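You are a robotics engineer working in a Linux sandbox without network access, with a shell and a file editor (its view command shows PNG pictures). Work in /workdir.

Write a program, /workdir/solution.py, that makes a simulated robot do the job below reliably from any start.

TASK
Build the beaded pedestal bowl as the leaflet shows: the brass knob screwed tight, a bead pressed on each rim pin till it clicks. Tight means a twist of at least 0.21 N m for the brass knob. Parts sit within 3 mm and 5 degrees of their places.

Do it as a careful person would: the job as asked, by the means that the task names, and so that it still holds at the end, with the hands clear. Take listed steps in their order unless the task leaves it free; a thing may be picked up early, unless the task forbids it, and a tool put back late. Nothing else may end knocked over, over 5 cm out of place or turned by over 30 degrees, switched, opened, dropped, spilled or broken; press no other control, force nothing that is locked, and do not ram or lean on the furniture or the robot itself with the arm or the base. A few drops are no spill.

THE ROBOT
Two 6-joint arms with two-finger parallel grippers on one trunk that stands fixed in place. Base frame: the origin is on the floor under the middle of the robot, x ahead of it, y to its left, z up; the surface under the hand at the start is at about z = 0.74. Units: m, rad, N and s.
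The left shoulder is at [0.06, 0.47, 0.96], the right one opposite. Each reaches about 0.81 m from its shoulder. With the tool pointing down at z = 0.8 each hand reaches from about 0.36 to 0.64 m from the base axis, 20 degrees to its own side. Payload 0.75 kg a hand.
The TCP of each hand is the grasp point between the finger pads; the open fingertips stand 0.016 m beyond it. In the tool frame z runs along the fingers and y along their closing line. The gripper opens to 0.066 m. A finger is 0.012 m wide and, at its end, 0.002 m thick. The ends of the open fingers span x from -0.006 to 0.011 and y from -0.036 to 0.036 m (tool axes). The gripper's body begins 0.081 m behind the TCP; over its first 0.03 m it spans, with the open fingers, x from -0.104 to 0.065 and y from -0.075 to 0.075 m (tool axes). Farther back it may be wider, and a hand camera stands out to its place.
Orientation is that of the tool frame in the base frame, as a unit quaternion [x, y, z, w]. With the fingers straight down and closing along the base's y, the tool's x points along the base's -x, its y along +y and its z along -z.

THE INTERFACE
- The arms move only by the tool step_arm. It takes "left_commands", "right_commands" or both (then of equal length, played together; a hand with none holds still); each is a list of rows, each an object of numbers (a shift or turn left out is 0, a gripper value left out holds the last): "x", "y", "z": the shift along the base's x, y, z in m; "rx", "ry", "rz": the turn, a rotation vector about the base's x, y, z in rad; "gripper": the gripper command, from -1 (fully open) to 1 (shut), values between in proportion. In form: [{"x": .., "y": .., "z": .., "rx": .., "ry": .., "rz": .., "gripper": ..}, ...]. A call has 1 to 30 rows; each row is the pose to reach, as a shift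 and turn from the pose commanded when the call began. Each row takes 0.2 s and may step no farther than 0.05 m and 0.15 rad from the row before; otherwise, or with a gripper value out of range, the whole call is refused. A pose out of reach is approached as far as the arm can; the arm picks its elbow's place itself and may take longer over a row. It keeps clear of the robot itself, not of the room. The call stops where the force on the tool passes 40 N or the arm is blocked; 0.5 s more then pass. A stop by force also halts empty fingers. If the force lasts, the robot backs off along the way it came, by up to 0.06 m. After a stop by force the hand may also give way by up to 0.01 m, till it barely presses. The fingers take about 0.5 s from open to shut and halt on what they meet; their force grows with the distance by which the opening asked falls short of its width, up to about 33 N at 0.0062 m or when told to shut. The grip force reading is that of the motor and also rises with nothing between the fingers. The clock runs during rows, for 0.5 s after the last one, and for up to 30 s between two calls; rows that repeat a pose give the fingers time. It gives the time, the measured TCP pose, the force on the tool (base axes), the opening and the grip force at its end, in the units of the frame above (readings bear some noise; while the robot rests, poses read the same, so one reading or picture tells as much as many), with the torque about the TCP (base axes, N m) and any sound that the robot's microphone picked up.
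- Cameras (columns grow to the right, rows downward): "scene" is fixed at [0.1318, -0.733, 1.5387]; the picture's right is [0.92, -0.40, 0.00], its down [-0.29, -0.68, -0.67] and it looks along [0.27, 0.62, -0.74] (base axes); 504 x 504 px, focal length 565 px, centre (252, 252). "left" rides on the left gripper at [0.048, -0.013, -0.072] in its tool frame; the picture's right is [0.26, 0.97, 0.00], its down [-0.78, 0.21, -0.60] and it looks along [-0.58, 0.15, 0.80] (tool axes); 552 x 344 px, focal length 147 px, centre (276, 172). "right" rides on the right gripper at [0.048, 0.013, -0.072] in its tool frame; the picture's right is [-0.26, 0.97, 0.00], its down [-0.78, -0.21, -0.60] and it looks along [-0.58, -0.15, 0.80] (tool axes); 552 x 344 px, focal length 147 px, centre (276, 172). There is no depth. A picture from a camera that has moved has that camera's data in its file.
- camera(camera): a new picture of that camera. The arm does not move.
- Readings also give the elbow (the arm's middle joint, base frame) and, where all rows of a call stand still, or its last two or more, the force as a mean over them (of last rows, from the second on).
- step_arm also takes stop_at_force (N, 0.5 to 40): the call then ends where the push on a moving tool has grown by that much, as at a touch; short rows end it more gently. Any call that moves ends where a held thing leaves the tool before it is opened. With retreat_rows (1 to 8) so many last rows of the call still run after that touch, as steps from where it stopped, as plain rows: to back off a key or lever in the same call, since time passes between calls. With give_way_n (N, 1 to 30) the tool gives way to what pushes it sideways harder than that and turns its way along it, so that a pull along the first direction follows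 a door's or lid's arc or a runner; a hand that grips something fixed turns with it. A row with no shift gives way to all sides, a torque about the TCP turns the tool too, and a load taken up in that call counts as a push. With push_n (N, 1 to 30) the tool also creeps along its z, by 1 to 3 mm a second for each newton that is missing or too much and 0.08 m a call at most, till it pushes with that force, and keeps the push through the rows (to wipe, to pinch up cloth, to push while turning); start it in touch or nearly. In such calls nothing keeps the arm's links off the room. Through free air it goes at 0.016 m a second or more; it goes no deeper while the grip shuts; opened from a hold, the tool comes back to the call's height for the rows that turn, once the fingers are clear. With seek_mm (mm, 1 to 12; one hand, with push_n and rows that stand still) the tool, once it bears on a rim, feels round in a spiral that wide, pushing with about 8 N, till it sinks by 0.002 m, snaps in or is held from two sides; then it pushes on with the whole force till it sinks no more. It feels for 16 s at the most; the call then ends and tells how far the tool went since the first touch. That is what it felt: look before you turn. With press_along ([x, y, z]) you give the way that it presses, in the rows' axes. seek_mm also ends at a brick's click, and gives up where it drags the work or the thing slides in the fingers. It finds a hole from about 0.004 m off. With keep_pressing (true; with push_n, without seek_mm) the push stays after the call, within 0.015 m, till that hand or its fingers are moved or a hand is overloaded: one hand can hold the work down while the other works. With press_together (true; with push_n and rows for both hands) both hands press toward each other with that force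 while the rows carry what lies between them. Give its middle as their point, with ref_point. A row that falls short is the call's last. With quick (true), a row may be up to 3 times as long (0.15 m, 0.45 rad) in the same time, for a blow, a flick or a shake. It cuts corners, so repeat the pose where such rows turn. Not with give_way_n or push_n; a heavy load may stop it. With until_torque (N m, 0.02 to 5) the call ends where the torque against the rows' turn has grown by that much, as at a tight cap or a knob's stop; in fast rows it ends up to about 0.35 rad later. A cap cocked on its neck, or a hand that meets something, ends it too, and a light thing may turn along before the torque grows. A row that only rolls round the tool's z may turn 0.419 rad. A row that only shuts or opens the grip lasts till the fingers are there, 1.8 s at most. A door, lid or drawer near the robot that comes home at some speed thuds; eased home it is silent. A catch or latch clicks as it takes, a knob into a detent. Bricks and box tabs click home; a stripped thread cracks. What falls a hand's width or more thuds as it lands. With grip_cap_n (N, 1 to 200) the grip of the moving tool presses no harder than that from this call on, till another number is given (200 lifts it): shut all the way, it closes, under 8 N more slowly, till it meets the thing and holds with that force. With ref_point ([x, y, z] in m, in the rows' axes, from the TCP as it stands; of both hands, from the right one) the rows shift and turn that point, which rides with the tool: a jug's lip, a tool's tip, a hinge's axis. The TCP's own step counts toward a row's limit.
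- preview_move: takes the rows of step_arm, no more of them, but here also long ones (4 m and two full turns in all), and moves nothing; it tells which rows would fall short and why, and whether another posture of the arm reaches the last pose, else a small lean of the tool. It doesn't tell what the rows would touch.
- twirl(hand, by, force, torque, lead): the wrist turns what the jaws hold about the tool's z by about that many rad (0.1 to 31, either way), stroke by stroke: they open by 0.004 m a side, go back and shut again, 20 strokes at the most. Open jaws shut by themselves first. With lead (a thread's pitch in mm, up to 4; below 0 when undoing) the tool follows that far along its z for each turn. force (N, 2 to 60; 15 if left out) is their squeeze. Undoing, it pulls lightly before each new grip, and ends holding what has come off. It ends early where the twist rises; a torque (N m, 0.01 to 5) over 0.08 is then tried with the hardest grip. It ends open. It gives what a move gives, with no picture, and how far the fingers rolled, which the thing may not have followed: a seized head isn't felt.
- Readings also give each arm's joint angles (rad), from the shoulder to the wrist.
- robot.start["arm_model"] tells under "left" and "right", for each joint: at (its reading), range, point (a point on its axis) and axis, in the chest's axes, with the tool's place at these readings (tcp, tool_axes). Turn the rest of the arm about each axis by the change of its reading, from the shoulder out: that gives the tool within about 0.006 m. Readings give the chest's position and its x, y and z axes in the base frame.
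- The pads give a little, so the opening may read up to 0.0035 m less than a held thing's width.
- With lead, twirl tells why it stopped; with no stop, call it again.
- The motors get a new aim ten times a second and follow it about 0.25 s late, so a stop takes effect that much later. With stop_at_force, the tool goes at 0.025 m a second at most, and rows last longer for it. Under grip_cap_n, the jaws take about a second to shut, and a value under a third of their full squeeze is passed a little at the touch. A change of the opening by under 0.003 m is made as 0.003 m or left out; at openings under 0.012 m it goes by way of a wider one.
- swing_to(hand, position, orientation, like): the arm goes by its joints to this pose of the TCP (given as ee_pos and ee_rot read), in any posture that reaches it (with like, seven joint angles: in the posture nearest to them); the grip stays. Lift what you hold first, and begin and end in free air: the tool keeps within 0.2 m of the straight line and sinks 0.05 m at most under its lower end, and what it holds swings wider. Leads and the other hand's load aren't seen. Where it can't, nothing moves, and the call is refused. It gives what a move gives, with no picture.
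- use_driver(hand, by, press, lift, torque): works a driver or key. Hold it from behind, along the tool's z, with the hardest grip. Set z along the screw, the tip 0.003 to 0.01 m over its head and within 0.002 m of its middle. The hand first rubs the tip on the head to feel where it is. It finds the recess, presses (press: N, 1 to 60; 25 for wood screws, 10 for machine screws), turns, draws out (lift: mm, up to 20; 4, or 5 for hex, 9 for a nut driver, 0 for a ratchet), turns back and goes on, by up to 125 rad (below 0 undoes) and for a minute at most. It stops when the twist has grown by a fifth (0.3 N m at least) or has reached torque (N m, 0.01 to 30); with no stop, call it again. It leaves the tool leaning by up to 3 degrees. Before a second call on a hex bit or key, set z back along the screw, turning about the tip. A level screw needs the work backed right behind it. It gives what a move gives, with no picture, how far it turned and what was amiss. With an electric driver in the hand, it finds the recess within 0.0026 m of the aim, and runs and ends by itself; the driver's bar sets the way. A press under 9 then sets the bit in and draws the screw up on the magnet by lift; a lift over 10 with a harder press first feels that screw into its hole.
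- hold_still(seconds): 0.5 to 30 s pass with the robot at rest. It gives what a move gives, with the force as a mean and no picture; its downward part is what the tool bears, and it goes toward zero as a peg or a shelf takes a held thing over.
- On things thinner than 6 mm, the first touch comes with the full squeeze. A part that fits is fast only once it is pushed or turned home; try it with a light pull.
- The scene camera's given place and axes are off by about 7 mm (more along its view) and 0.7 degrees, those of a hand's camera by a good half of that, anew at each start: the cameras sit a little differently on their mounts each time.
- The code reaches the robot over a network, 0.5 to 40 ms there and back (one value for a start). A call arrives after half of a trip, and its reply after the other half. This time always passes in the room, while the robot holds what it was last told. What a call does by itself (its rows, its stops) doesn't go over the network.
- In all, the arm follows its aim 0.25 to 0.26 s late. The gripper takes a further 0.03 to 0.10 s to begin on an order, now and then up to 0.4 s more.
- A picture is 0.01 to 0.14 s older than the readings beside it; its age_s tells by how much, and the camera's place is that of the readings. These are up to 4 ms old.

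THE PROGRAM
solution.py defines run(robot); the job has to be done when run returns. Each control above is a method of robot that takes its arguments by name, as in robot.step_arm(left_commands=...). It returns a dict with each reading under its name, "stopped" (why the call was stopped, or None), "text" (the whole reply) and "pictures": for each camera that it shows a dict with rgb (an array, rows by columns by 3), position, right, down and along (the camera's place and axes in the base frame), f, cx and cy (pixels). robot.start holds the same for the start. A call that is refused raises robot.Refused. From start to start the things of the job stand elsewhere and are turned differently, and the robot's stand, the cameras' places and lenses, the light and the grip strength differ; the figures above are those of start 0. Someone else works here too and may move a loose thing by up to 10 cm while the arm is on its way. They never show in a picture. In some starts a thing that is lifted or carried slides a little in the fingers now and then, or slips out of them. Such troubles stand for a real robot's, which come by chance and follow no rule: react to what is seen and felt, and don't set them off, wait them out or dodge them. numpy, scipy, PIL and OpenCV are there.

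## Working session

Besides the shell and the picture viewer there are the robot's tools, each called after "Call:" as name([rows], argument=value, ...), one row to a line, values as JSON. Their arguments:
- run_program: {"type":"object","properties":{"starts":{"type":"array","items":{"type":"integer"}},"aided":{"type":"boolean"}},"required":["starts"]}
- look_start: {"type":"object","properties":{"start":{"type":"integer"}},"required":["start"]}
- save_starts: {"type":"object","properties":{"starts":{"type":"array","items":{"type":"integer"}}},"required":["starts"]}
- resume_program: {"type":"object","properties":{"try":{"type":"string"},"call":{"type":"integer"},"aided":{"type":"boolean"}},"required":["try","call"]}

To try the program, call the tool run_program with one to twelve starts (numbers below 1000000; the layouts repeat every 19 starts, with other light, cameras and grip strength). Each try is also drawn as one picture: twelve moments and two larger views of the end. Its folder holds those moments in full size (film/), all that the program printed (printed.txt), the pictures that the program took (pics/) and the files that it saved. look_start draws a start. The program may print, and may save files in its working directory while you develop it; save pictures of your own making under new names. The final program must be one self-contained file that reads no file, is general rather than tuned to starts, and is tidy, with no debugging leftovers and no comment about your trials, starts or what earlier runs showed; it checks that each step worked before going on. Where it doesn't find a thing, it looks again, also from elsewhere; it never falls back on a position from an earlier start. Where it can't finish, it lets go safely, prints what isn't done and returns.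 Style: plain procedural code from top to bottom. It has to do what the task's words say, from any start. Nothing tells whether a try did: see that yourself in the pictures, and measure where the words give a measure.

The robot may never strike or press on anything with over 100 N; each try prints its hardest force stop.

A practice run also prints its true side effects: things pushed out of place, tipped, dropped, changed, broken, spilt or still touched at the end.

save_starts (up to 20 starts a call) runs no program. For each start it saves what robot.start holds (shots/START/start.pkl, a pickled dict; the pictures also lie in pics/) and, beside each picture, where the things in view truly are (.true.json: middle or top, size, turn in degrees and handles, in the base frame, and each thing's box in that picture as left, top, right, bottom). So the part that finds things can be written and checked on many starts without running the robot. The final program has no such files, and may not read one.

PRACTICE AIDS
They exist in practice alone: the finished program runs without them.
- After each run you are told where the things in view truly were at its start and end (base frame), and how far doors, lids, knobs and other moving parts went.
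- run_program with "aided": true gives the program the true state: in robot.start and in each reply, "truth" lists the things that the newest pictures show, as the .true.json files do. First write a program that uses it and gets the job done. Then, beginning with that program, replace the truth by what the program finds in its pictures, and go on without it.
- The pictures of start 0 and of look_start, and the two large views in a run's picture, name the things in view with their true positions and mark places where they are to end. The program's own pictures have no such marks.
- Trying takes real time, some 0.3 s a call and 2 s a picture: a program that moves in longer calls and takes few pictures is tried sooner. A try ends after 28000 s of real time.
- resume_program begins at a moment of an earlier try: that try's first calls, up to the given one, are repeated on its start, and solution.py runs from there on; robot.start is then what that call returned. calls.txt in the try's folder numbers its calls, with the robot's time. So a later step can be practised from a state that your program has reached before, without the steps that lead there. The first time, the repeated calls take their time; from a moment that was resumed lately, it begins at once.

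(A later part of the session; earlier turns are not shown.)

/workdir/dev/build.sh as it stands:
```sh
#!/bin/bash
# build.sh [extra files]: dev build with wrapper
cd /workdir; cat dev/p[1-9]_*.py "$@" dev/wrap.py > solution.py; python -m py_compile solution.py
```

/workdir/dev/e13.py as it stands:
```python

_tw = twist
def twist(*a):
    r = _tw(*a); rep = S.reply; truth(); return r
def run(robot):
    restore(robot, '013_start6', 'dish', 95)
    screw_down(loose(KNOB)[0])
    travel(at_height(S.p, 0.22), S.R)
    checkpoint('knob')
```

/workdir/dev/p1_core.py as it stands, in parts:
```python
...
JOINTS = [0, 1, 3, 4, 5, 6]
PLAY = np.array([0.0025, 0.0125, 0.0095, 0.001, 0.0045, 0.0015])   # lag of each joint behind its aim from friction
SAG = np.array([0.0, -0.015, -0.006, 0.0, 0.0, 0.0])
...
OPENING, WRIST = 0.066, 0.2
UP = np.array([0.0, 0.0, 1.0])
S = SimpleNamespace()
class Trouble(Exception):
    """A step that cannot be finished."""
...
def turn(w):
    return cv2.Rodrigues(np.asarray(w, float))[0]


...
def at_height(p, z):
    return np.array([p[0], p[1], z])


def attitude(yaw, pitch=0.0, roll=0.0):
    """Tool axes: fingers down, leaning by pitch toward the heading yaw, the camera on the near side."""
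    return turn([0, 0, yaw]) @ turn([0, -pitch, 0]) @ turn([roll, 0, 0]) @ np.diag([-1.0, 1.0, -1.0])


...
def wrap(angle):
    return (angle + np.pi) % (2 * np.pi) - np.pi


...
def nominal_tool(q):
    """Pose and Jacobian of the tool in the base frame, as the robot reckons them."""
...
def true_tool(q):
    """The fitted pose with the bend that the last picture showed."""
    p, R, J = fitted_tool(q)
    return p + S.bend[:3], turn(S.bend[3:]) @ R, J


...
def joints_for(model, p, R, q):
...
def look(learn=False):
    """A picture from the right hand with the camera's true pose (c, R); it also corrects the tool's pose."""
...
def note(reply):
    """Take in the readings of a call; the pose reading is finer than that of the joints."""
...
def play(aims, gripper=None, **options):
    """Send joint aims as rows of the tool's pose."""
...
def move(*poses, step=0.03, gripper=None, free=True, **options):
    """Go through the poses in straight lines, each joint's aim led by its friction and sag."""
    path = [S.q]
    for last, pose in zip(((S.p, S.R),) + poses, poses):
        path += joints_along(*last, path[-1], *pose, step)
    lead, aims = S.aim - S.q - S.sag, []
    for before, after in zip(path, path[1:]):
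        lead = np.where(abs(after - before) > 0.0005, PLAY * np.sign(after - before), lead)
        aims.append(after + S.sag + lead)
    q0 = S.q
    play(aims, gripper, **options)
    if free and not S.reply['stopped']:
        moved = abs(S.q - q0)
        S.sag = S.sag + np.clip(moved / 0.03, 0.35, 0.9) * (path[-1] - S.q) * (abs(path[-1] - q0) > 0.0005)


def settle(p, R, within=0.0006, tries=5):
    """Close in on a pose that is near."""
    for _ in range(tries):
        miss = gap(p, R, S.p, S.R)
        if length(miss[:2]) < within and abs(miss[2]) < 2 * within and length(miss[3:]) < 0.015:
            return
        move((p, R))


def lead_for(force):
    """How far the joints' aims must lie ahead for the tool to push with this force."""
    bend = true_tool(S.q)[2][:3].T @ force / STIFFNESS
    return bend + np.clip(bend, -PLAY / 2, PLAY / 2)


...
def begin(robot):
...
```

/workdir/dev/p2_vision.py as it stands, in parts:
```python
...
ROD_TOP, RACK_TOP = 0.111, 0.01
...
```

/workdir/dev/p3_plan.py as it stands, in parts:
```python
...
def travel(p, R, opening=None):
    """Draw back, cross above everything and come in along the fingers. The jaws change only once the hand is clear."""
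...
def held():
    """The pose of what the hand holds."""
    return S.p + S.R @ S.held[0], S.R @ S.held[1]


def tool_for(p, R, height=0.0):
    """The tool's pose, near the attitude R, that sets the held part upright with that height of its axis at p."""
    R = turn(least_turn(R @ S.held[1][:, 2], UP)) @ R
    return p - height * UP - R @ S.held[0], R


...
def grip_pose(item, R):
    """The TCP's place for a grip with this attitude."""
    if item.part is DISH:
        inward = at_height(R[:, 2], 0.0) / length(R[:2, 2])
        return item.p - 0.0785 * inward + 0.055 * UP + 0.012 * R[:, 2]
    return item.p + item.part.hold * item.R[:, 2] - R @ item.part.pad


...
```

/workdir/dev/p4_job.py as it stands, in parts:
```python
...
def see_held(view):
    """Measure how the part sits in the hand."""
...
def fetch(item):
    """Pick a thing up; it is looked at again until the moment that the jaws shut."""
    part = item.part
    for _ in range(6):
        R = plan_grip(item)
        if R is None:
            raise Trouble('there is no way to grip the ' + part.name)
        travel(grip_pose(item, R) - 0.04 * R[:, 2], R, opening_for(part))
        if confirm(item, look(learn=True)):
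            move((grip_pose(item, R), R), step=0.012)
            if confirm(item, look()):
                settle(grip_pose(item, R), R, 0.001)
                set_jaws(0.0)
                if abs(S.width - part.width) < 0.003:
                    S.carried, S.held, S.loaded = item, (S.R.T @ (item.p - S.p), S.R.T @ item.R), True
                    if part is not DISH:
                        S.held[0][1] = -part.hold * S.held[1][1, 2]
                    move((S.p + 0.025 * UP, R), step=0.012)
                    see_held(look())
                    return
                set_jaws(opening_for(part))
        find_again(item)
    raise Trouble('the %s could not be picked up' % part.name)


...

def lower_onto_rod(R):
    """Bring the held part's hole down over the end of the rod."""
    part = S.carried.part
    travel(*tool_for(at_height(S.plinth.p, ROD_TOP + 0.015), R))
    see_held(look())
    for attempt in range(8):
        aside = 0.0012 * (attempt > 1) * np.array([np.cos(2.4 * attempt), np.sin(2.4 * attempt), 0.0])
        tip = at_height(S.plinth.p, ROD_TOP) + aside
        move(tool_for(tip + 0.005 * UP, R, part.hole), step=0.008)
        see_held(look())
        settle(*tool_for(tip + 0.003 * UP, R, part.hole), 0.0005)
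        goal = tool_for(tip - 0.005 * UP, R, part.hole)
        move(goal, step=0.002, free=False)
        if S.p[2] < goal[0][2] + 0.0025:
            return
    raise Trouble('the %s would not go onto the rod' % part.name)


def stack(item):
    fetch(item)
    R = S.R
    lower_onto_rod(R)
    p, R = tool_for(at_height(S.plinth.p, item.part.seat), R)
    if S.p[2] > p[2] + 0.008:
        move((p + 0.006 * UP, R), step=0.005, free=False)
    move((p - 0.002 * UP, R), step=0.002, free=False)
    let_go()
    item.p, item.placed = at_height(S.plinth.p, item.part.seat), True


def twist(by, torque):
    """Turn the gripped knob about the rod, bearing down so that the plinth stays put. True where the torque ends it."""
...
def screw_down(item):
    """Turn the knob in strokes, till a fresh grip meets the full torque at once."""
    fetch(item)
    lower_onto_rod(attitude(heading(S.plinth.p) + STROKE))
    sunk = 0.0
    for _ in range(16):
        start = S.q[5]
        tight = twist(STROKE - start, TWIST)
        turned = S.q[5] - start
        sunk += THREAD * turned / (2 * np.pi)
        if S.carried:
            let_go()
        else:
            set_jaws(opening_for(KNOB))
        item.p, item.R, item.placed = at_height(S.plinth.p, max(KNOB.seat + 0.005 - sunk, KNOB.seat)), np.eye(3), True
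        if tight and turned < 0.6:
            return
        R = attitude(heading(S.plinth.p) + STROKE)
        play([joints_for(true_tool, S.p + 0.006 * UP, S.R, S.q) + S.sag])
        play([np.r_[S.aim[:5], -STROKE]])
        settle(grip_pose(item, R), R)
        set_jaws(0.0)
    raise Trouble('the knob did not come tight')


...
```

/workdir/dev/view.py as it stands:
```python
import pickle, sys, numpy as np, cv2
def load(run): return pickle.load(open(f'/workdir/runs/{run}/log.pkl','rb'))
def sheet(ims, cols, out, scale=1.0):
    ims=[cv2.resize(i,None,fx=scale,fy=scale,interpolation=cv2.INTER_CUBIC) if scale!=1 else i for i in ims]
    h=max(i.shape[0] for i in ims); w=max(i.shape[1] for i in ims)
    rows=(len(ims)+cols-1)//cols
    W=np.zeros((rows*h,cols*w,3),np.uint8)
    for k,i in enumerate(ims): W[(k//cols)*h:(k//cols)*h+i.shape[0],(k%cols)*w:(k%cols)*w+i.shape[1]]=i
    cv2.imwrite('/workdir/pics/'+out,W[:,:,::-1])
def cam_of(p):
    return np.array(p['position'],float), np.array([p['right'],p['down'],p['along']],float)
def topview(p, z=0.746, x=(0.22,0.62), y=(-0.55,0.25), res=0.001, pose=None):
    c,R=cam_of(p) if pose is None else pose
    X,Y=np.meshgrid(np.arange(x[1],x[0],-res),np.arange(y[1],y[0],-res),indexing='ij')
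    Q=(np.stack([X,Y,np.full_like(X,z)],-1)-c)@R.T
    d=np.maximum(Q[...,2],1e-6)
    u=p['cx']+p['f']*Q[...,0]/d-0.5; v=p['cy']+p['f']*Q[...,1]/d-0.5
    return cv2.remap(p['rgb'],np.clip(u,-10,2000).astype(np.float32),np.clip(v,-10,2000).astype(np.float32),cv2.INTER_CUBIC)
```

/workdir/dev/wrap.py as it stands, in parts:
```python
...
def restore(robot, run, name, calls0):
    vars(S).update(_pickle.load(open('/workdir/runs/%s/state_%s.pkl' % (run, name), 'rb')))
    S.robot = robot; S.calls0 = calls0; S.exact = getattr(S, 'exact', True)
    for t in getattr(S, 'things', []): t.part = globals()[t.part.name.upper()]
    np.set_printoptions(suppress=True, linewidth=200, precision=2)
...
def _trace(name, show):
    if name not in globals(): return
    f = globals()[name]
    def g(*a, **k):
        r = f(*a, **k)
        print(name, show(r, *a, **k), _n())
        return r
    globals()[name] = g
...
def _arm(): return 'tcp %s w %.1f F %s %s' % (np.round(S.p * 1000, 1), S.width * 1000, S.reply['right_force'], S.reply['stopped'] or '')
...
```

```bash
cd /workdir/dev
cat > lag.py <<'EOF'
from rp import *
from scipy.spatial.transform import Rotation
def lags(run, state=None):
    L=load(run)
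    class F: start=L[0]['reply']
    if state:
        vars(S).update(pickle.load(open(state,'rb'))); aim=S.aim; note(L[0]['reply'])
    else:
        begin(F); aim=None
    out=[]
    for i,e in enumerate(L[1:],1):
        r=e.get('reply')
        if r is None or e['call']=='camera': continue
        q0=S.q; note(r); a0=aim; rows=e['args'].get('right_commands')
        if e['call']=='swing_to':
            aim=joints_for(nominal_tool,np.array(e['args']['position']),Rotation.from_quat(e['args']['orientation']).as_matrix(),S.q); path=[aim]
        elif rows and aim is not None:
            p,R,_=nominal_tool(aim); path=[]
            for w in rows:
                aim=joints_for(nominal_tool,p+[w['x'],w['y'],w['z']],turn([w['rx'],w['ry'],w['rz']])@R,aim); path.append(aim)
        else: continue
        if r['stopped']: aim=None
        if aim is not None and a0 is not None: out.append(SimpleNamespace(i=i,a0=a0,path=np.array(path),aim=aim,q0=q0,q=S.q,r=r,n=len(path),w=S.width))
    return out
if __name__=='__main__':
    np.set_printoptions(precision=1,formatter={'float':'{:6.1f}'.format})
    for o in lags('020_start6','/workdir/runs/013_start6/state_dish.pkl')[3:42]:
        print('%2d n%2d'%(o.i,o.n),'dq',((o.q-o.q0)*1000)[:5].clip(-999,999),'lag',((o.aim-o.q)*1000)[:5],'F',o.r['right_force'])
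EOF
python lag.py
```

```text
 5 n 4 dq [  -8.9  118.0    8.8   10.7 -123.9] lag [  -0.3   -2.9    1.5   -4.5   -4.2] F [0.8, 0.6, 1.9]
 7 n 1 dq [   9.6   -5.5    0.0  -10.4   11.8] lag [  -0.3  -27.5    2.7   -1.3   -1.1] F [3.4, 3.0, -4.0]
 8 n 1 dq [  -0.4   -2.8    2.9   -1.3   -0.1] lag [   0.1  -24.7   -0.2   -0.0   -0.9] F [5.0, 4.4, 0.5]
 9 n 3 dq [   0.2  -65.1   -6.2    1.1   66.7] lag [  -0.6  -30.5  -11.9   -1.3    0.3] F [-1.0, 0.0, -6.1]
11 n 6 dq [  -0.9 -310.3 -204.4   -3.7  509.7] lag [  -1.9  -25.8  -16.2    0.6    2.3] F [0.3, 0.5, -5.0]
12 n 9 dq [-164.0  536.9 -588.2   -1.5   67.9] lag [  -0.9   -5.6   -2.8    0.2   -3.0] F [1.7, 1.8, 1.7]
14 n 1 dq [   0.0   11.6    5.5    3.6  -17.0] lag [  -3.4   -9.9    4.7    6.4  -10.3] F [1.1, 0.9, 0.9]
16 n 1 dq [   7.8   -0.0   14.1   -0.1  -19.8] lag [   2.0  -33.6   -5.6   -4.2   -1.5] F [9.2, 7.3, -2.1]
17 n 1 dq [  -1.9    0.1  -12.7   -1.7   12.4] lag [  -1.5  -34.3  -14.7   -4.5   -1.1] F [2.6, 2.8, -3.3]
18 n 1 dq [   3.3   -1.6    8.8   -6.7  -12.6] lag [   0.5  -33.2   -1.6    0.8   -0.3] F [4.6, 4.2, -2.2]
19 n 1 dq [  -3.7   -0.2   -7.3    2.7   10.8] lag [  -1.7  -33.1  -13.9    1.1    0.4] F [4.2, 3.4, -4.0]
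20 n 1 dq [   3.6   -0.3    5.6    0.1   -5.2] lag [   0.1  -32.7    1.4    1.1   -5.1] F [7.9, 6.9, -0.6]
21 n 5 dq [  -1.4    7.0    5.4   -1.3  -12.7] lag [  -0.9   -5.5    7.4    2.4  -13.2] F [-1.2, -0.4, 6.6]
22 n 1 dq [  -2.2    1.5  -12.4    0.0   29.9] lag [  -2.1  -43.5  -13.7    2.3   -8.0] F [-0.3, 0.1, -5.3]
24 n 1 dq [   0.1  -10.4    8.7    1.1  -30.6] lag [  -2.0  -37.2    2.0    1.8   -4.1] F [8.2, 6.5, -1.5]
25 n 1 dq [  -0.1   -2.8    0.3   -0.3   12.1] lag [  -1.7  -34.8  -17.6    2.4    3.2] F [0.3, 0.8, -4.5]
26 n 5 dq [   0.3    1.6   15.7    0.6  -21.7] lag [  -1.7   -2.0   -3.1    2.3   -5.2] F [-1.7, -0.1, 5.4]
27 n 1 dq [  -0.3   -4.5  -12.4   -0.4   23.4] lag [  -4.7  -36.4  -20.1    2.7    4.6] F [-0.2, -0.6, -4.8]
29 n 1 dq [  -0.5    0.6   -1.6   -0.1   -7.0] lag [  -5.1   -7.0  -17.3    2.7    0.4] F [-6.7, -4.8, -0.4]
30 n 1 dq [  -1.7    1.6    3.6    2.2    9.9] lag [  -3.9   -6.9   -1.7    0.6    1.2] F [1.6, 1.1, 0.0]
31 n 1 dq [  -0.1    0.7   -5.7   -0.4   -2.8] lag [  -3.5   -6.4  -16.0   -2.2   -6.7] F [-6.7, -6.4, -0.2]
32 n 1 dq [   0.2    0.6    3.6   -1.8   -2.3] lag [  -3.4   -6.2    0.4   -1.0   -5.1] F [0.5, 1.8, 2.2]
33 n 5 dq [  -1.3    4.3    8.8    0.2  -19.5] lag [  -1.9   -0.5    2.8   -1.2   -6.4] F [2.9, 2.3, 12.3]
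34 n 1 dq [   3.9    4.3  -31.4   -0.8   38.9] lag [   0.9   -9.8  -11.0   -0.6   -5.1] F [-6.5, -5.1, -2.0]
36 n 1 dq [   1.2    0.6   15.7   -0.3  -23.5] lag [   1.0   -7.9    0.1   -1.6   -4.2] F [3.0, 0.9, 0.7]
37 n 1 dq [   0.3    3.0  -11.3   -0.1   16.3] lag [   0.7  -10.7  -11.4   -1.7   -4.4] F [-7.3, -5.9, -1.3]
38 n 1 dq [  -0.0    0.5    7.7    0.0  -13.6] lag [   0.4  -36.3    1.4   -2.2   -3.7] F [8.4, 6.8, -1.3]
39 n 1 dq [  -0.2   -0.9  -12.1   -0.1   15.5] lag [   0.3  -36.5   -6.7   -1.8   -7.3] F [-1.7, -1.4, -4.3]
40 n 1 dq [   0.1   -0.7   18.7   -0.1  -21.1] lag [   0.1  -36.6   -3.0   -2.1    0.0] F [9.1, 7.3, -1.6]
41 n 3 dq [   0.4   -0.0    1.9   -3.5   -7.0] lag [  -0.4   -2.9   -3.6    1.1   -5.4] F [-2.4, -2.5, 6.8]
42 n 1 dq [   0.2   -8.7   -6.9    2.0   25.9] lag [  -0.6  -38.6  -12.5    1.7   -2.3] F [2.2, 1.4, -4.5]
44 n 1 dq [  -1.2   -2.3   12.1    2.3  -20.8] lag [  -4.1  -36.6    1.0    1.5   -4.2] F [8.0, 7.1, -2.8]
45 n 1 dq [  -1.3   -1.6   -8.2    0.4   15.9] lag [  -2.8  -35.0  -10.6    1.4   -6.9] F [-1.4, -1.1, -4.3]
46 n 1 dq [   0.3    0.2    9.7    0.3  -16.1] lag [   1.9  -10.3    1.0    1.3   -5.0] F [2.6, 1.2, 0.1]
47 n 1 dq [   0.3    0.5   -8.7    2.0   10.9] lag [   2.0  -10.3  -10.6   -0.8   -3.5] F [-7.4, -6.0, -1.4]
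48 n 1 dq [   1.4   -0.1    9.5   -2.4  -12.5] lag [   0.8   -9.9    0.8   -0.4   -1.7] F [0.1, 0.4, 0.1]
49 n 4 dq [  -0.0    3.4    6.7   -0.0  -10.3] lag [   0.1   -3.6    4.1   -0.0   -8.9] F [1.7, 0.4, 10.4]
50 n 1 dq [  -4.4    6.5  -22.8    0.1   28.4] lag [  -3.4   -9.8  -15.5    0.2    1.6] F [-7.4, -5.4, -1.3]
52 n 1 dq [  -1.3   -0.7    7.6    0.2   -9.2] lag [  -4.8  -37.4   -1.9    2.8   -3.6] F [8.2, 8.3, -2.0]
```

```bash
cd /workdir; cat > dev/e14.py <<'EOF'
def run(robot):
    restore(robot, '013_start6', 'dish', 95)
    np.set_printoptions(formatter={'float':'{:6.1f}'.format})
    rng = np.random.default_rng(1)
    p0, R = np.array([0.05, 0.0, 0.21]), attitude(2.9)
    travel(p0, R)
    for name, amps in (('short', [1.6, -1.2, 0.8, -0.4, 0]), ('long', [1.5, 1.5, -1.25, -1.25, 1, 1, -0.75, -0.75, 0.5, 0.5, 0]), ('mid', [2, -1.8, 1.6, -1.4, 1.2, -1, 0.8, -0.6, 0.4, 0])):
        for k in range(7):
            p = p0 + rng.uniform(-0.002, 0.002, 3)
            q = joints_for(true_tool, p, R, S.q)
            D = np.array([0.003, 0.013, 0.008, 0.003, 0.004, 0.003])
            play([q + S.sag + a * D for a in amps])
            print(name, 'qmiss', (S.q - q) * 1000, 'miss', (S.p - p) * 1000, 'lag', (S.aim - S.q) * 1000)
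            S.sag = S.sag + (0.9 if k == 0 else 0.5) * (q - S.q)
    for k in range(10):
        p = p0 + rng.uniform(-0.002, 0.002, 3)
        J = true_tool(S.q)[2]
        dq = np.zeros(6); dq[3:5] = np.linalg.solve(J[:2, 3:5], (p - S.p)[:2]); q = S.q + dq
        aim = S.aim.copy(); aim[3:5] = q[3:5] + S.sag[3:5] + 0.002 * np.sign(dq[3:5])
        play([aim])
        print('wrist', 'dq', dq[3:5] * 1000, 'qmiss', (S.q - q) * 1000, 'miss', (S.p - p)[:2] * 1000)
EOF
dev/build.sh dev/e14.py
```

```text
(no output)
```

Call:
resume_program(try="013_start6", call=95)

```text
start 6: the program ran to its end; ended at 181 s after 34 calls; force stops 0; side effects: none; picture: runs/021_start6/film.png
truly, at the start (base frame, m): marble plinth middle [0.453, -0.147, 0.801], turned -90.0 degrees; flared foot middle [0.318, -0.022, 0.772], turned -90.0 degrees; wooden collar middle [0.303, -0.117, 0.759], turned -90.0 degrees; fluted dish middle [0.453, 0.108, 0.781], turned -90.0 degrees; brass knob middle [0.303, -0.197, 0.756], turned -90.0 degrees; rim bead middle [0.313, -0.287, 0.766], turned -90.0 degrees; rim bead middle [0.313, -0.339, 0.766], turned -90.0 degrees; rim bead middle [0.313, -0.391, 0.766], turned -90.0 degrees; rim bead middle [0.313, -0.443, 0.766], turned -90.0 degrees; rim bead middle [0.383, -0.287, 0.766], turned -90.0 degrees; rim bead middle [0.383, -0.339, 0.766], turned -90.0 degrees; rim bead middle [0.383, -0.391, 0.766], turned -90.0 degrees; rim bead middle [0.383, -0.443, 0.766], turned -90.0 degrees; rim bead middle [0.453, -0.287, 0.766], turned -90.0 degrees; rim bead middle [0.453, -0.339, 0.766], turned -90.0 degrees; rim bead middle [0.453, -0.391, 0.766], turned -90.0 degrees
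truly, at the end (base frame, m): marble plinth middle [0.453, -0.147, 0.801], turned -90.0 degrees; flared foot middle [0.453, -0.147, 0.79], turned -90.0 degrees; wooden collar middle [0.453, -0.147, 0.829], turned -90.0 degrees; fluted dish middle [0.453, -0.148, 0.878], turned -88.0 degrees; brass knob middle [0.303, -0.197, 0.756], turned -90.0 degrees; rim bead middle [0.313, -0.287, 0.766], turned -90.0 degrees; rim bead middle [0.313, -0.339, 0.766], turned -90.0 degrees; rim bead middle [0.313, -0.391, 0.766], turned -90.0 degrees; rim bead middle [0.313, -0.443, 0.766], turned -90.0 degrees; rim bead middle [0.383, -0.287, 0.766], turned -90.0 degrees; rim bead middle [0.383, -0.339, 0.766], turned -90.0 degrees; rim bead middle [0.383, -0.391, 0.766], turned -90.0 degrees; rim bead middle [0.383, -0.443, 0.766], turned -90.0 degrees; rim bead middle [0.453, -0.287, 0.766], turned -90.0 degrees; rim bead middle [0.453, -0.339, 0.766], turned -90.0 degrees; rim bead middle [0.453, -0.391, 0.766], turned -90.0 degrees
    2.4   -0.9   -4.5   -3.5] miss [   0.8   -0.4   -0.4] lag [   0.5  -21.4   -8.7    0.7    1.3    1.4]
long qmiss [  -0.5   -1.3    2.6   -1.2   -0.7    0.8] miss [  -0.0   -0.7   -0.1] lag [   0.4  -20.4  -10.1    1.5   -0.3   -1.1]
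long qmiss [  -0.4    5.1   -3.6    2.6    0.8    0.9] miss [   0.3    0.7   -1.5] lag [   0.4  -26.2   -5.2   -1.7   -1.4   -1.7]
long qmiss [   1.9   -5.3    3.6   -1.0   -1.1    1.2] miss [  -1.0    0.2    1.6] lag [  -1.7  -18.3  -10.6    0.6    0.1   -2.4]
long qmiss [  -0.1   -3.0    1.1   -0.6    0.5   -0.5] miss [  -0.2   -0.4    1.2] lag [  -0.6  -18.0   -9.9    0.7   -0.9   -1.4]
mid qmiss [   1.2    3.5   -4.9   -1.0    0.3    0.6] miss [   0.5    1.0   -0.3] lag [  -1.9  -23.0   -4.5    1.4   -1.0   -2.2]
mid qmiss [   0.3   -3.7    9.6    2.2   -1.5    0.4] miss [  -1.8   -0.7   -1.0] lag [  -2.0  -18.9  -14.6   -0.9    0.6   -2.6]
mid qmiss [  -1.1    0.4    0.8    1.0    0.2   -1.2] miss [   0.1   -0.4   -0.4] lag [  -0.8  -21.2  -10.6   -0.8   -0.4   -1.2]
mid qmiss [  -1.0   -0.4   -1.5   -1.0    2.2   -0.3] miss [   0.4   -0.6    0.6] lag [  -0.3  -20.6   -8.7    0.7   -2.5   -1.5]
mid qmiss [  -1.5    1.6   -0.3    2.8   -1.5    1.4] miss [   0.4    0.0   -0.7] lag [   0.7  -22.4   -9.1   -2.6    0.1   -3.0]
mid qmiss [   1.4   -6.0    1.3    0.7    3.1   -2.1] miss [  -1.3    0.1    2.6] lag [  -1.5  -15.6  -10.6   -1.9   -3.8   -0.2]
mid qmiss [   1.2    9.9   -7.5   -1.3    2.9   -1.7] miss [   0.6    0.9   -2.8] lag [  -1.9  -28.5   -2.5   -0.2   -5.1    0.5]
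wrist dq [   5.6  -11.9] qmiss [   0.4   -0.0   -0.4   -0.1    6.5   -0.9] miss [  -1.0   -0.6]
wrist dq [   2.4    4.3] qmiss [   0.0   -0.0   -0.2   -2.4   -4.4    0.0] miss [   1.0    0.2]
wrist dq [ -14.8   -0.8] qmiss [  -0.6   -0.3    0.4    0.8    1.1    0.2] miss [  -0.1   -0.3]
wrist dq [   5.9   -3.9] qmiss [   0.2   -0.2    0.2    0.1    0.3   -0.1] miss [  -0.2    0.1]
wrist dq [  14.3    9.8] qmiss [  -0.1   -0.9    0.4   -4.6   -2.9   -0.2] miss [   1.0   -0.4]
wrist dq [  -2.2  -12.6] qmiss [   0.2   -0.1    1.2    2.3    2.9    0.0] miss [  -1.0   -0.1]
wrist dq [   2.7    6.2] qmiss [  -0.3   -0.2    0.1   -2.7   -6.0    0.3] miss [   1.3    0.2]
wrist dq [ -15.0    5.8] qmiss [  -0.2   -0.4   -0.0    3.0    0.1   -0.2] miss [  -0.3    0.4]
wrist dq [  10.8    6.2] qmiss [  -0.4   -0.1    0.1   -2.3   -6.0   -0.2] miss [   1.3    0.2]
wrist dq [  -6.6    0.2] qmiss [   0.1   -0.1    0.0    0.7    1.1    0.1] miss [  -0.3   -0.0]
```

```bash
cd /workdir; d=$(ls -d runs/* | tail -1); echo $d; cat $d/printed.txt | cut -c1-170 | head -14
```

```text
runs/021_start6
short qmiss [   1.2    6.5   -0.3   -3.1   -5.3    1.0] miss [   0.8    0.7   -3.2] lag [  -1.5  -27.2   -4.2   -1.2    1.7   -1.9]
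short qmiss [   1.1   -1.6   11.5   -0.9   -0.9   -0.2] miss [  -2.1   -1.3   -2.6] lag [  -2.5  -25.0  -15.7   -0.6    2.1   -1.7]
short qmiss [  -0.6   -1.2    1.4   -1.2   -1.1   -1.2] miss [   0.3   -0.5    0.2] lag [  -1.3  -24.6  -11.4    0.2    2.7   -0.6]
short qmiss [  -1.9    5.1   -0.6    0.5   -1.1   -1.4] miss [   0.8   -0.4   -2.4] lag [   0.3  -30.3  -10.1   -1.0    3.3    0.3]
short qmiss [   0.0   -1.8    3.0   -1.0    2.2   -0.0] miss [  -0.7   -0.9   -0.0] lag [  -0.7  -26.0  -13.4    0.2    0.6   -0.4]
short qmiss [   1.0   -0.2   -2.0   -0.9   -1.7    0.6] miss [   0.4    0.7    0.7] lag [  -1.6  -26.6   -9.9    0.7    3.3   -1.1]
short qmiss [  -1.4    1.4   -1.8    2.8    4.7   -1.5] miss [  -0.3   -0.5   -0.2] lag [   0.2  -28.2   -9.1   -2.5   -2.2    0.8]
long qmiss [   0.4   -7.0   -4.0   -3.1    5.1    1.7] miss [   0.2   -0.4    4.7] lag [  -0.8  -20.5   -6.0    2.0   -4.9   -1.7]
long qmiss [   0.1    1.6   -0.2    3.7   -2.4    1.2] miss [  -0.1    0.9   -0.8] lag [  -0.9  -22.8   -6.2   -2.0   -2.0   -2.7]
long qmiss [  -1.3   -0.6    2.4   -0.9   -4.5   -3.5] miss [   0.8   -0.4   -0.4] lag [   0.5  -21.4   -8.7    0.7    1.3    1.4]
long qmiss [  -0.5   -1.3    2.6   -1.2   -0.7    0.8] miss [  -0.0   -0.7   -0.1] lag [   0.4  -20.4  -10.1    1.5   -0.3   -1.1]
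long qmiss [  -0.4    5.1   -3.6    2.6    0.8    0.9] miss [   0.3    0.7   -1.5] lag [   0.4  -26.2   -5.2   -1.7   -1.4   -1.7]
long qmiss [   1.9   -5.3    3.6   -1.0   -1.1    1.2] miss [  -1.0    0.2    1.6] lag [  -1.7  -18.3  -10.6    0.6    0.1   -2.4]
long qmiss [  -0.1   -3.0    1.1   -0.6    0.5   -0.5] miss [  -0.2   -0.4    1.2] lag [  -0.6  -18.0   -9.9    0.7   -0.9   -1.4]
```

```bash
cd /workdir
python - <<'EOF'
s=open('dev/p1_core.py').read()
a=s.index('def settle('); b=s.index('def lead_for(')
s=s[:a]+'''def fine_step(point, target):
    """Turns of the shoulder and the two wrist hinges that bring a point of the tool frame to a target."""
    J, arm = true_tool(S.q)[2], S.R @ point
    step = np.zeros(6)
    step[FINE] = np.linalg.solve((J[:3] + np.cross(J[3:].T, arm).T)[:, FINE], target - S.p - arm)
    return step


def nudge(step, **options):
    """Turn single joints a little; a joint that turns back has its friction to cross first."""
    lead = S.aim - S.q - S.sag
    onward = np.sign(step) * np.maximum(lead * np.sign(step), PLAY)
    aim = np.where(step != 0, S.q + S.sag + step + onward, S.aim)
    rows = int(abs(step[1]) / 0.004) + 1
    play([aim - step * (rows - 1 - i) / rows for i in range(rows)], **options)


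def settle(target, point=np.zeros(3), within=0.0005, slack=0.0015):
    """Bring a point of the tool over a target. The stiff elbow and waist rest; the wrist has the finest steps."""
    for _ in range(7):
        step = fine_step(point, target)
        step *= abs(step) > [1, 2 * slack, 1, 0.8 * within / WRIST, 0.8 * within / WRIST, 1]
        if not step.any():
            return
        nudge(step)


'''+s[b:]
s=s.replace("PLAY = np.array([0.0025, 0.0125, 0.0095, 0.001, 0.0045, 0.0015])","FINE = [1, 3, 4]\nPLAY = np.array([0.002, 0.012, 0.007, 0.0025, 0.0035, 0.0015])")
s=s.replace("np.clip(moved / 0.03, 0.35, 0.9)","np.clip(moved / 0.04, 0.1, 0.8)")
open('dev/p1_core.py','w').write(s)
s=open('dev/p4_job.py').read()
s=s.replace("settle(grip_pose(item, R), R, 0.001)","settle(grip_pose(item, R), within=0.0007)")
s=s.replace("settle(grip_pose(item, R), R)","settle(grip_pose(item, R))")
a=s.index('def lower_onto_rod('); b=s.index('def stack(')
s=s[:a]+'''def thread_on(tip, height, depth):
    """From just above, lower the held part's hole (at that height of its axis) over a tip. True where it went on."""
    hole = S.held[0] + height * S.held[1][:, 2]
    settle(tip, hole, 0.0004, slack=1.0)
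    nudge(fine_step(hole, tip - depth * UP) * [0, 1, 0, 0, 0, 0])
    return (S.p + S.R @ hole)[2] < tip[2] - 0.003


def lower_onto_rod(R):
    """Bring the held part's hole down over the end of the rod."""
    part, tip = S.carried.part, at_height(S.plinth.p, ROD_TOP)
    travel(*tool_for(tip + 0.018 * UP, R))
    for attempt in range(8):
        aside = 0.0012 * (attempt > 1) * np.array([np.cos(2.4 * attempt), np.sin(2.4 * attempt), 0.0])
        see_held(look())
        move(tool_for(tip + 0.005 * UP, R, part.hole), step=0.005)
        see_held(look())
        if thread_on(tip + aside, part.hole, 0.007):
            return
        move(tool_for(tip + 0.018 * UP, R, part.hole), free=False)
    raise Trouble('the %s would not go onto the rod' % part.name)


'''+s[b:]
open('dev/p4_job.py','w').write(s)
s=open('dev/wrap.py').read()
import re
s=re.sub(r"_trace\('settle'.*\n","_trace('settle', lambda r, t, point=np.zeros(3), *a, **k: 'miss %s step %s %s' % (np.round((S.p + S.R @ point - t) * 1000, 1), np.round(fine_step(point, t)[FINE] * 1000, 1), _arm()))\n_trace('thread_on', lambda r, tip, h, *a: '%s hole %s %s' % (r, np.round((held()[0] + h * held()[1][:, 2] - tip) * 1000, 1), _arm()))\n",s)
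open('dev/wrap.py','w').write(s)
EOF
dev/build.sh dev/e13.py
```

```text
(no output)
```

Call:
resume_program(try="013_start6", call=95, aided=true)

```text
start 6: the program ran to its end; ended at 354 s after 142 calls; force stops 0; side effects: none; picture: runs/022_start6/film.png
truly, at the start (base frame, m): marble plinth middle [0.453, -0.147, 0.801], turned -90.0 degrees; flared foot middle [0.318, -0.022, 0.772], turned -90.0 degrees; wooden collar middle [0.303, -0.117, 0.759], turned -90.0 degrees; fluted dish middle [0.453, 0.108, 0.781], turned -90.0 degrees; brass knob middle [0.303, -0.197, 0.756], turned -90.0 degrees; rim bead middle [0.313, -0.287, 0.766], turned -90.0 degrees; rim bead middle [0.313, -0.339, 0.766], turned -90.0 degrees; rim bead middle [0.313, -0.391, 0.766], turned -90.0 degrees; rim bead middle [0.313, -0.443, 0.766], turned -90.0 degrees; rim bead middle [0.383, -0.287, 0.766], turned -90.0 degrees; rim bead middle [0.383, -0.339, 0.766], turned -90.0 degrees; rim bead middle [0.383, -0.391, 0.766], turned -90.0 degrees; rim bead middle [0.383, -0.443, 0.766], turned -90.0 degrees; rim bead middle [0.453, -0.287, 0.766], turned -90.0 degrees; rim bead middle [0.453, -0.339, 0.766], turned -90.0 degrees; rim bead middle [0.453, -0.391, 0.766], turned -90.0 degrees
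truly, at the end (base frame, m): marble plinth middle [0.453, -0.148, 0.801], turned -94.0 degrees; flared foot middle [0.453, -0.148, 0.79], turned -93.0 degrees; wooden collar middle [0.453, -0.148, 0.829], turned -94.0 degrees; fluted dish middle [0.453, -0.148, 0.877], turned -92.0 degrees; brass knob middle [0.453, -0.148, 0.856], turned -71.0 degrees; rim bead middle [0.313, -0.287, 0.766], turned -90.0 degrees; rim bead middle [0.313, -0.339, 0.766], turned -90.0 degrees; rim bead middle [0.313, -0.391, 0.766], turned -90.0 degrees; rim bead middle [0.313, -0.443, 0.766], turned -90.0 degrees; rim bead middle [0.383, -0.287, 0.766], turned -90.0 degrees; rim bead middle [0.383, -0.339, 0.766], turned -90.0 degrees; rim bead middle [0.383, -0.391, 0.766], turned -90.0 degrees; rim bead middle [0.383, -0.443, 0.766], turned -90.0 degrees; rim bead middle [0.453, -0.287, 0.766], turned -90.0 degrees; rim bead middle [0.453, -0.339, 0.766], turned -90.0 degrees; rim bead middle [0.453, -0.391, 0.766], turned -90.0 degrees
se q6 2.40 T [-0.03, 0.07, 0.01] tcp [ 50.2  -2.4 123.7] w 26.7 F [4.5, 3.1, 11.7]  #38
settle miss [ 1.   0.4 -1.3] step [-2.6  1.7  6.2] tcp [ 49.3   0.8 123.2] w 42.7 F [0.1, -0.7, 0.7]  #49
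     plinth [ 453 -148  801] y-90.0 t0 | dish [ 452 -147  877] y-88.0 t0 | knob [ 453 -148  860] y178.0 t0
twist False q6 2.40 T [-0.1, 0.18, 0.04] tcp [ 50.2  -1.3 121.6] w 26.7 F [6.2, 5.9, 11.6]  #54
settle miss [0.7 1.3 0.7] step [ 1.3 -2.9  6.1] tcp [ 49.    1.6 124.4] w 42.7 F [3.5, 2.8, -1.1]  #65
     plinth [ 453 -148  801] y-90.0 t0 | dish [ 453 -147  877] y-88.0 t0 | knob [ 453 -148  859] y-95.0 t0
twist False q6 2.40 T [0.01, -0.14, 0.04] tcp [ 50.5  -1.7 122.9] w 26.9 F [3.3, 2.7, 8.3]  #70
settle miss [-0.3  0.2 -1.3] step [-2.6 -2.   0.8] tcp [ 48.    0.6 121.6] w 42.9 F [1.4, 1.3, 0.7]  #80
     plinth [ 453 -148  801] y-91.0 t0 | dish [ 453 -147  877] y-88.0 t0 | knob [ 453 -148  858] y-10.0 t0
twist False q6 2.41 T [0.15, 0.02, -0.05] tcp [ 50.5  -3.9 119.8] w 26.9 F [2.0, 0.3, 12.4]  #85
settle miss [1.5 1.5 0.6] step [ 1.1 -1.2 10.1] tcp [ 49.8   1.9 122.8] w 42.9 F [3.1, 3.3, -1.2]  #96
     plinth [ 453 -147  801] y-92.0 t0 | dish [ 453 -146  877] y-89.0 t0 | knob [ 453 -147  857] y74.0 t0
twist False q6 2.41 T [0.03, -0.04, 0.05] tcp [ 50.9  -0.2 121.2] w 26.7 F [3.0, 2.9, 8.4]  #101
settle miss [-0.3  0.2  0.8] step [ 1.5 -2.  -1.1] tcp [ 48.    0.6 122.2] w 42.7 F [-1.0, -0.7, 2.2]  #108
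     plinth [ 453 -147  801] y-92.0 t0 | dish [ 453 -147  877] y-89.0 t0 | knob [ 453 -147  857] y162.0 t0
twist False q6 2.40 T [0.14, -0.05, 0.03] tcp [ 50.5  -3.1 120. ] w 26.9 F [1.9, 0.0, 12.4]  #113
settle miss [ 0.2 -0.   1.2] step [ 2.3  0.7 -0.3] tcp [ 48.5   0.4 122.2] w 42.9 F [-0.6, 0.0, -1.7]  #118
     plinth [ 453 -148  801] y-94.0 t0 | dish [ 453 -148  877] y-92.0 t0 | knob [ 453 -148  856] y-71.0 t0
twist True q6 2.20 T [-0.16, 0.17, -0.06] tcp [ 50.4  -0.2 118.9] w 26.9 F [2.4, 2.2, 2.2] stopped in row 9 (right hand): the torque grew by the amount asked; the commanded pose is now the measured one #123
settle miss [-0.7 -1.2 -0.2] step [-0.3  2.8 -6.5] tcp [ 47.6  -0.9 120.8] w 42.9 F [-6.8, -4.8, 0.1]  #134
     plinth [ 453 -148  801] y-94.0 t0 | dish [ 453 -148  877] y-92.0 t0 | knob [ 453 -148  856] y-71.0 t0
twist True q6 -2.07 T [-0.17, 0.1, -0.14] tcp [ 48.4  -0.4 117.7] w 26.7 F [2.5, 2.2, 2.6] stopped in row 5 (right hand): the torque grew by the amount asked; the commanded pose is now the measured one #138
CHECKPOINT knob call 237
```

```bash
cd /workdir; d=$(ls -d runs/* | tail -1); echo $d; cat $d/printed.txt | cut -c1-170 | head -26
```

```text
runs/022_start6
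plan_grip knob lean [ 0. -0.] yaw 169 #0
confirm knob True p [-99.8 -49.7  -0. ] tilt [0. 0.] sw -0.18 out 0.92 ring nan pins nan n 66 #4
confirm knob True p [-99.9 -49.8  -0. ] tilt [-0.  0.] sw -0.15 out 0.97 ring nan pins nan n 70 #6
settle miss [-0.5 -0.1 -0.8] step [-2.1 -2.7  0. ] tcp [-102.4  -49.4   20.2] w 42.6 F [2.2, 2.9, -3.3]  #9
see_held True held [ 2.7 -0.1 20.6] p [-100.3  -51.    23.5] tilt [-0.1  0.2] sw -0.12 out 1.00 ring nan pins nan n 39 #12
see_held True held [ 2.5 -0.1 20.6] p [ 50.4   1.  128. ] tilt [ 0.6 -0. ] sw -0.00 out 0.97 ring nan pins nan n 38 #15
see_held True held [ 2.6 -0.  20.6] p [ 50.4   0.1 115.4] tilt [ 0.2 -0.3] sw 0.02 out 1.00 ring nan pins nan n 40 #17
settle miss [0.5 0.4 1.8] step [3.6 0.2 1.4] tcp [ 48.4   0.6 133.4] w 26.9 F [3.1, 1.3, 1.5]  #20
thread_on True hole [-0.6 -0.7 -5.4] tcp [ 47.4  -0.3 126.2] w 26.9 F [-3.4, -3.2, 0.5]  #21
lower_onto_rod tcp [ 47.4  -0.3 126.2] w 26.9 F [-3.4, -3.2, 0.5]  #21
     plinth [ 453 -147  801] y-90.0 t0 | dish [ 453 -148  877] y-88.0 t0 | knob [ 453 -147  861] y4.0 t0
twist False q6 2.40 T [0.03, 0.09, 0.04] tcp [ 50.2  -3.1 124.9] w 26.9 F [4.8, 3.6, 11.6]  #25
let_go tcp [ 50.5  -2.9 125. ] w 42.9 F [2.8, 2.4, 0.9]  #26
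settle miss [ 0.2  0.1 -0.1] step [-0.2  0.2  1. ] tcp [ 48.4   0.5 125.2] w 42.9 F [-3.3, -2.3, 0.8]  #33
     plinth [ 453 -147  801] y-90.0 t0 | dish [ 452 -148  877] y-88.0 t0 | knob [ 453 -147  860] y91.0 t0
twist False q6 2.40 T [-0.03, 0.07, 0.01] tcp [ 50.2  -2.4 123.7] w 26.7 F [4.5, 3.1, 11.7]  #38
settle miss [ 1.   0.4 -1.3] step [-2.6  1.7  6.2] tcp [ 49.3   0.8 123.2] w 42.7 F [0.1, -0.7, 0.7]  #49
     plinth [ 453 -148  801] y-90.0 t0 | dish [ 452 -147  877] y-88.0 t0 | knob [ 453 -148  860] y178.0 t0
twist False q6 2.40 T [-0.1, 0.18, 0.04] tcp [ 50.2  -1.3 121.6] w 26.7 F [6.2, 5.9, 11.6]  #54
settle miss [0.7 1.3 0.7] step [ 1.3 -2.9  6.1] tcp [ 49.    1.6 124.4] w 42.7 F [3.5, 2.8, -1.1]  #65
     plinth [ 453 -148  801] y-90.0 t0 | dish [ 453 -147  877] y-88.0 t0 | knob [ 453 -148  859] y-95.0 t0
twist False q6 2.40 T [0.01, -0.14, 0.04] tcp [ 50.5  -1.7 122.9] w 26.9 F [3.3, 2.7, 8.3]  #70
settle miss [-0.3  0.2 -1.3] step [-2.6 -2.   0.8] tcp [ 48.    0.6 121.6] w 42.9 F [1.4, 1.3, 0.7]  #80
     plinth [ 453 -148  801] y-91.0 t0 | dish [ 453 -147  877] y-88.0 t0 | knob [ 453 -148  858] y-10.0 t0
twist False q6 2.41 T [0.15, 0.02, -0.05] tcp [ 50.5  -3.9 119.8] w 26.9 F [2.0, 0.3, 12.4]  #85
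settle miss [1.5 1.5 0.6] step [ 1.1 -1.2 10.1] tcp [ 49.8   1.9 122.8] w 42.9 F [3.1, 3.3, -1.2]  #96
```

```bash
cd /workdir/dev
python - <<'EOF'
from lag import *
np.set_printoptions(precision=1,formatter={'float':'{:6.1f}'.format})
for o in lags('022_start6','/workdir/runs/013_start6/state_dish.pkl'):
    if 26<o.i<97 and o.n<3: print('%2d n%2d'%(o.i,o.n),'da',((o.aim-o.a0)*1000)[1:5],'dq',((o.q-o.q0)*1000)[1:5].clip(-999,999),'lag',((o.aim-o.q)*1000)[1:5])
EOF
```

```text
27 n 1 da [ -29.1  -13.9   -2.2    8.9] dq [   0.3   -1.2   -1.0   12.3] lag [ -29.3   -7.8    0.5   -3.0]
30 n 1 da [  -0.0   -0.0   23.4  -18.0] dq [   0.0   -0.5   24.0  -10.5] lag [ -26.8   -6.8    0.1  -10.4]
31 n 1 da [  20.1    0.0    0.0   -0.0] dq [  -0.3    0.5    0.5  -11.3] lag [  -6.3   -7.3   -0.4    1.0]
32 n 1 da [   3.1    0.0   -6.0   10.7] dq [   2.1    0.3   -5.4    8.1] lag [  -5.3   -7.6   -1.0    3.6]
33 n 1 da [  -0.0   -0.0    6.3    2.3] dq [   1.2   -0.1    3.2    1.4] lag [  -6.5   -7.5    2.2    4.4]
34 n 1 da [   0.0    0.0    0.0    0.0] dq [   0.5   -0.6   -1.5    4.2] lag [  -6.9   -6.9    3.6    0.2]
35 n 1 da [   7.0   15.8  -22.8   -6.5] dq [   0.2    0.3  -13.7   -1.8] lag [  -0.1    8.6   -5.5   -4.5]
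39 n 1 da [   0.0    0.0    0.0    0.0] dq [  -1.5    1.8   -0.1   -3.5] lag [  -3.5   11.5    2.8   -6.0]
40 n 1 da [ -25.5  -20.5   -3.3   15.3] dq [  -0.4   -0.1    0.4   12.1] lag [ -28.6   -8.9   -0.9   -2.8]
43 n 1 da [   0.0   -0.0   22.4  -16.6] dq [   0.1   -0.4   14.9   -7.4] lag [ -26.0   -7.3    6.7  -12.5]
44 n 1 da [  19.2    0.0    2.7   -2.4] dq [  -0.2    0.1   10.5  -12.0] lag [  -6.6   -7.4   -1.1   -2.9]
45 n 1 da [   3.1    0.0  -10.4    9.8] dq [   1.7    0.1   -8.7    3.1] lag [  -5.2   -7.5   -2.8    3.8]
46 n 1 da [  -0.0   -0.0    0.0    6.2] dq [   1.6   -0.4    0.1    3.7] lag [  -6.8   -7.1   -2.9    6.3]
47 n 1 da [  -0.0   -0.0    0.0    3.0] dq [   2.3    0.6   -0.1   12.5] lag [  -9.1   -7.7   -2.7   -3.2]
48 n 1 da [   0.0    0.0   -0.0  -16.7] dq [  -0.1   -0.2    0.2  -16.3] lag [  -9.0   -7.5   -2.9   -3.6]
49 n 1 da [  -0.0   -0.0    0.0    7.3] dq [   0.1    0.1   -1.7   -0.0] lag [  -9.1   -7.6   -1.2    3.7]
50 n 1 da [   0.0    0.0    0.0    0.0] dq [   1.1   -0.8   -1.4    3.7] lag [ -10.1   -6.8    0.2    0.0]
51 n 1 da [   5.8   23.8  -12.4  -11.7] dq [  -3.1    5.6   -8.6   -6.7] lag [  -1.3   11.4   -3.6   -4.9]
55 n 1 da [   0.0    0.0    0.0    0.0] dq [  -0.6    1.3    0.1   -5.2] lag [  -1.9    7.9    2.5    4.3]
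56 n 1 da [ -27.3  -16.6   -2.9    5.0] dq [   0.2   -3.7   -0.1   16.1] lag [ -29.3   -5.0   -0.4   -6.8]
59 n 1 da [   0.0   -0.0   13.4   -7.2] dq [  -0.6    0.5    5.0  -12.3] lag [ -25.9   -6.2    8.1   -1.8]
60 n 1 da [  -0.0   -0.0    6.5    7.2] dq [   0.4    0.1   14.1   -0.0] lag [ -26.3   -6.3    0.5    5.5]
61 n 1 da [  -0.0    0.0  -10.5    7.1] dq [  -0.5   -0.1   -2.0   14.0] lag [ -25.8   -6.2   -8.0   -1.4]
62 n 1 da [   0.0    0.0   -5.4  -15.0] dq [   0.2   -0.4   -9.0   -5.2] lag [ -26.1   -5.7   -4.4  -11.2]
63 n 1 da [   0.0   -0.0    9.3    0.0] dq [  -0.6    0.0    4.2  -12.3] lag [ -25.5   -5.8    0.7    1.1]
64 n 1 da [  -0.0   -0.0    0.0   11.3] dq [  -0.2   -0.4    1.8   15.7] lag [ -25.3   -5.4   -1.1   -3.3]
65 n 1 da [   0.0    0.0   -4.2  -10.2] dq [  -0.1    0.4   -0.0  -10.6] lag [ -25.2   -5.8   -5.2   -2.9]
66 n 1 da [   0.0    0.0    0.0    0.0] dq [  -0.5    1.1   -7.4    1.4] lag [ -24.6   -6.9    2.2   -4.3]
67 n 1 da [  25.2   15.1   -7.2    5.9] dq [   0.2    0.4   -5.4    0.3] lag [   0.3    7.9    0.4    1.3]
71 n 1 da [   0.0    0.0    0.0    0.0] dq [  -0.3    0.2   -0.1   -5.5] lag [  -2.6    9.1    3.0    5.1]
72 n 1 da [ -26.5  -18.0   -3.4    4.3] dq [   0.0   -0.0    0.3   11.1] lag [ -29.1   -8.9   -0.7   -1.7]
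75 n 1 da [  20.2    0.0   19.5   -0.0] dq [  -0.1   -0.0   14.1    0.1] lag [  -6.3   -7.3    7.1    0.6]
76 n 1 da [   3.6    0.0    5.2    0.0] dq [   4.3   -1.2    7.2    0.3] lag [  -7.0   -6.1    5.1    0.2]
77 n 1 da [  -0.0   -0.0  -11.1    2.1] dq [   2.4   -0.0    1.2    6.9] lag [  -9.4   -6.1   -7.2   -4.5]
78 n 1 da [   0.0    0.0   -4.8   -9.8] dq [   0.1   -0.0   -6.3   -7.1] lag [  -9.5   -6.1   -5.6   -7.2]
79 n 1 da [  -0.0   -0.0   10.6    7.0] dq [   0.4   -0.5    0.8   -2.2] lag [ -10.0   -5.6    4.2    2.1]
80 n 1 da [  -0.0   -0.0    0.0    5.3] dq [  -0.1    0.1    4.2    4.3] lag [  -9.8   -5.7    0.0    3.0]
81 n 1 da [   0.0    0.0    0.0    0.0] dq [   0.7    0.3    0.3    2.9] lag [ -10.6   -6.0   -0.3    0.1]
82 n 1 da [   6.3   22.5  -17.5  -17.5] dq [  -3.8    8.2  -10.8  -10.3] lag [  -0.5    8.3   -6.9   -7.1]
86 n 1 da [   0.0    0.0    0.0    0.0] dq [  -0.1    0.3    0.0   -4.8] lag [  -2.1    7.9    2.4   -2.1]
87 n 1 da [ -27.2  -16.5   -2.8   11.4] dq [  -0.1    0.1   -0.1   10.1] lag [ -29.2   -8.8   -0.3   -0.8]
90 n 1 da [   0.0   -0.0   28.1  -15.7] dq [  -0.5   -0.6   22.0   -9.2] lag [ -25.9   -7.0    5.8   -9.6]
91 n 1 da [   0.0   -0.0    3.0    0.0] dq [   0.3   -0.1    7.0   -0.3] lag [ -26.2   -6.9    1.8   -9.2]
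92 n 1 da [   0.0   -0.0   -8.2    0.0] dq [  -0.4   -0.4   -1.7  -10.2] lag [ -25.7   -6.6   -4.8    0.9]
93 n 1 da [  -0.0   -0.0   -2.7   11.9] dq [  -0.2    0.5   -7.0   12.5] lag [ -25.6   -7.0   -0.5    0.3]
94 n 1 da [   0.0   -0.0    5.7    0.0] dq [   0.3   -1.3    0.2    2.4] lag [ -25.9   -5.7    4.9   -2.1]
95 n 1 da [  -0.0   -0.0    3.3   -9.4] dq [  -0.2   -0.7    7.0   -0.4] lag [ -25.7   -5.0    1.2  -11.1]
96 n 1 da [   0.0   -0.0   -7.1    0.0] dq [  -0.2    0.1   -1.5  -11.0] lag [ -25.5   -5.2   -4.5   -0.1]
```

```bash
cd /workdir; cat > dev/e14.py <<'EOF'
def run(robot):
    restore(robot, '013_start6', 'dish', 95)
    np.set_printoptions(formatter={'float':'{:5.1f}'.format})
    rng = np.random.default_rng(1)
    p0, R = np.array([0.05, 0.0, 0.21]), attitude(2.9)
    travel(p0, R); base = S.aim.copy(); base[1:3] = S.q[1:3] + [-0.018, -0.007]
    for name, amps, j6 in (('A', [8,-8,4,-4,0], 0), ('B', [10,10,-7,-7,4,4,0], 0), ('C', [15,-12,9,-6,3,0], 0), ('D', [0]*5, 0), ('E', [5,-5,5,-5,4,-4,3,-3,0], 0), ('F', [10,-10,10,-10,7,-7,4,-4,0], 0), ('G', [8,-8,8,-8,0], 1)):
        out = []
        for k in range(12):
            aim = base + np.r_[0, 0, 0, rng.uniform(-0.005, 0.005, 2), 0]
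            play([aim + 0.001 * a * np.array([0, 0, 0, 1 - j6, 1 - j6, 5 * j6]) for a in amps])
            out.append((S.aim - S.q)[3:5] * 1000)
        out = np.array(out)
        print(name, 'mean', out.mean(0), 'sd', out.std(0), 'max', abs(out - out.mean(0)).max(0))
EOF
dev/build.sh dev/e14.py
```

```text
(no output)
```

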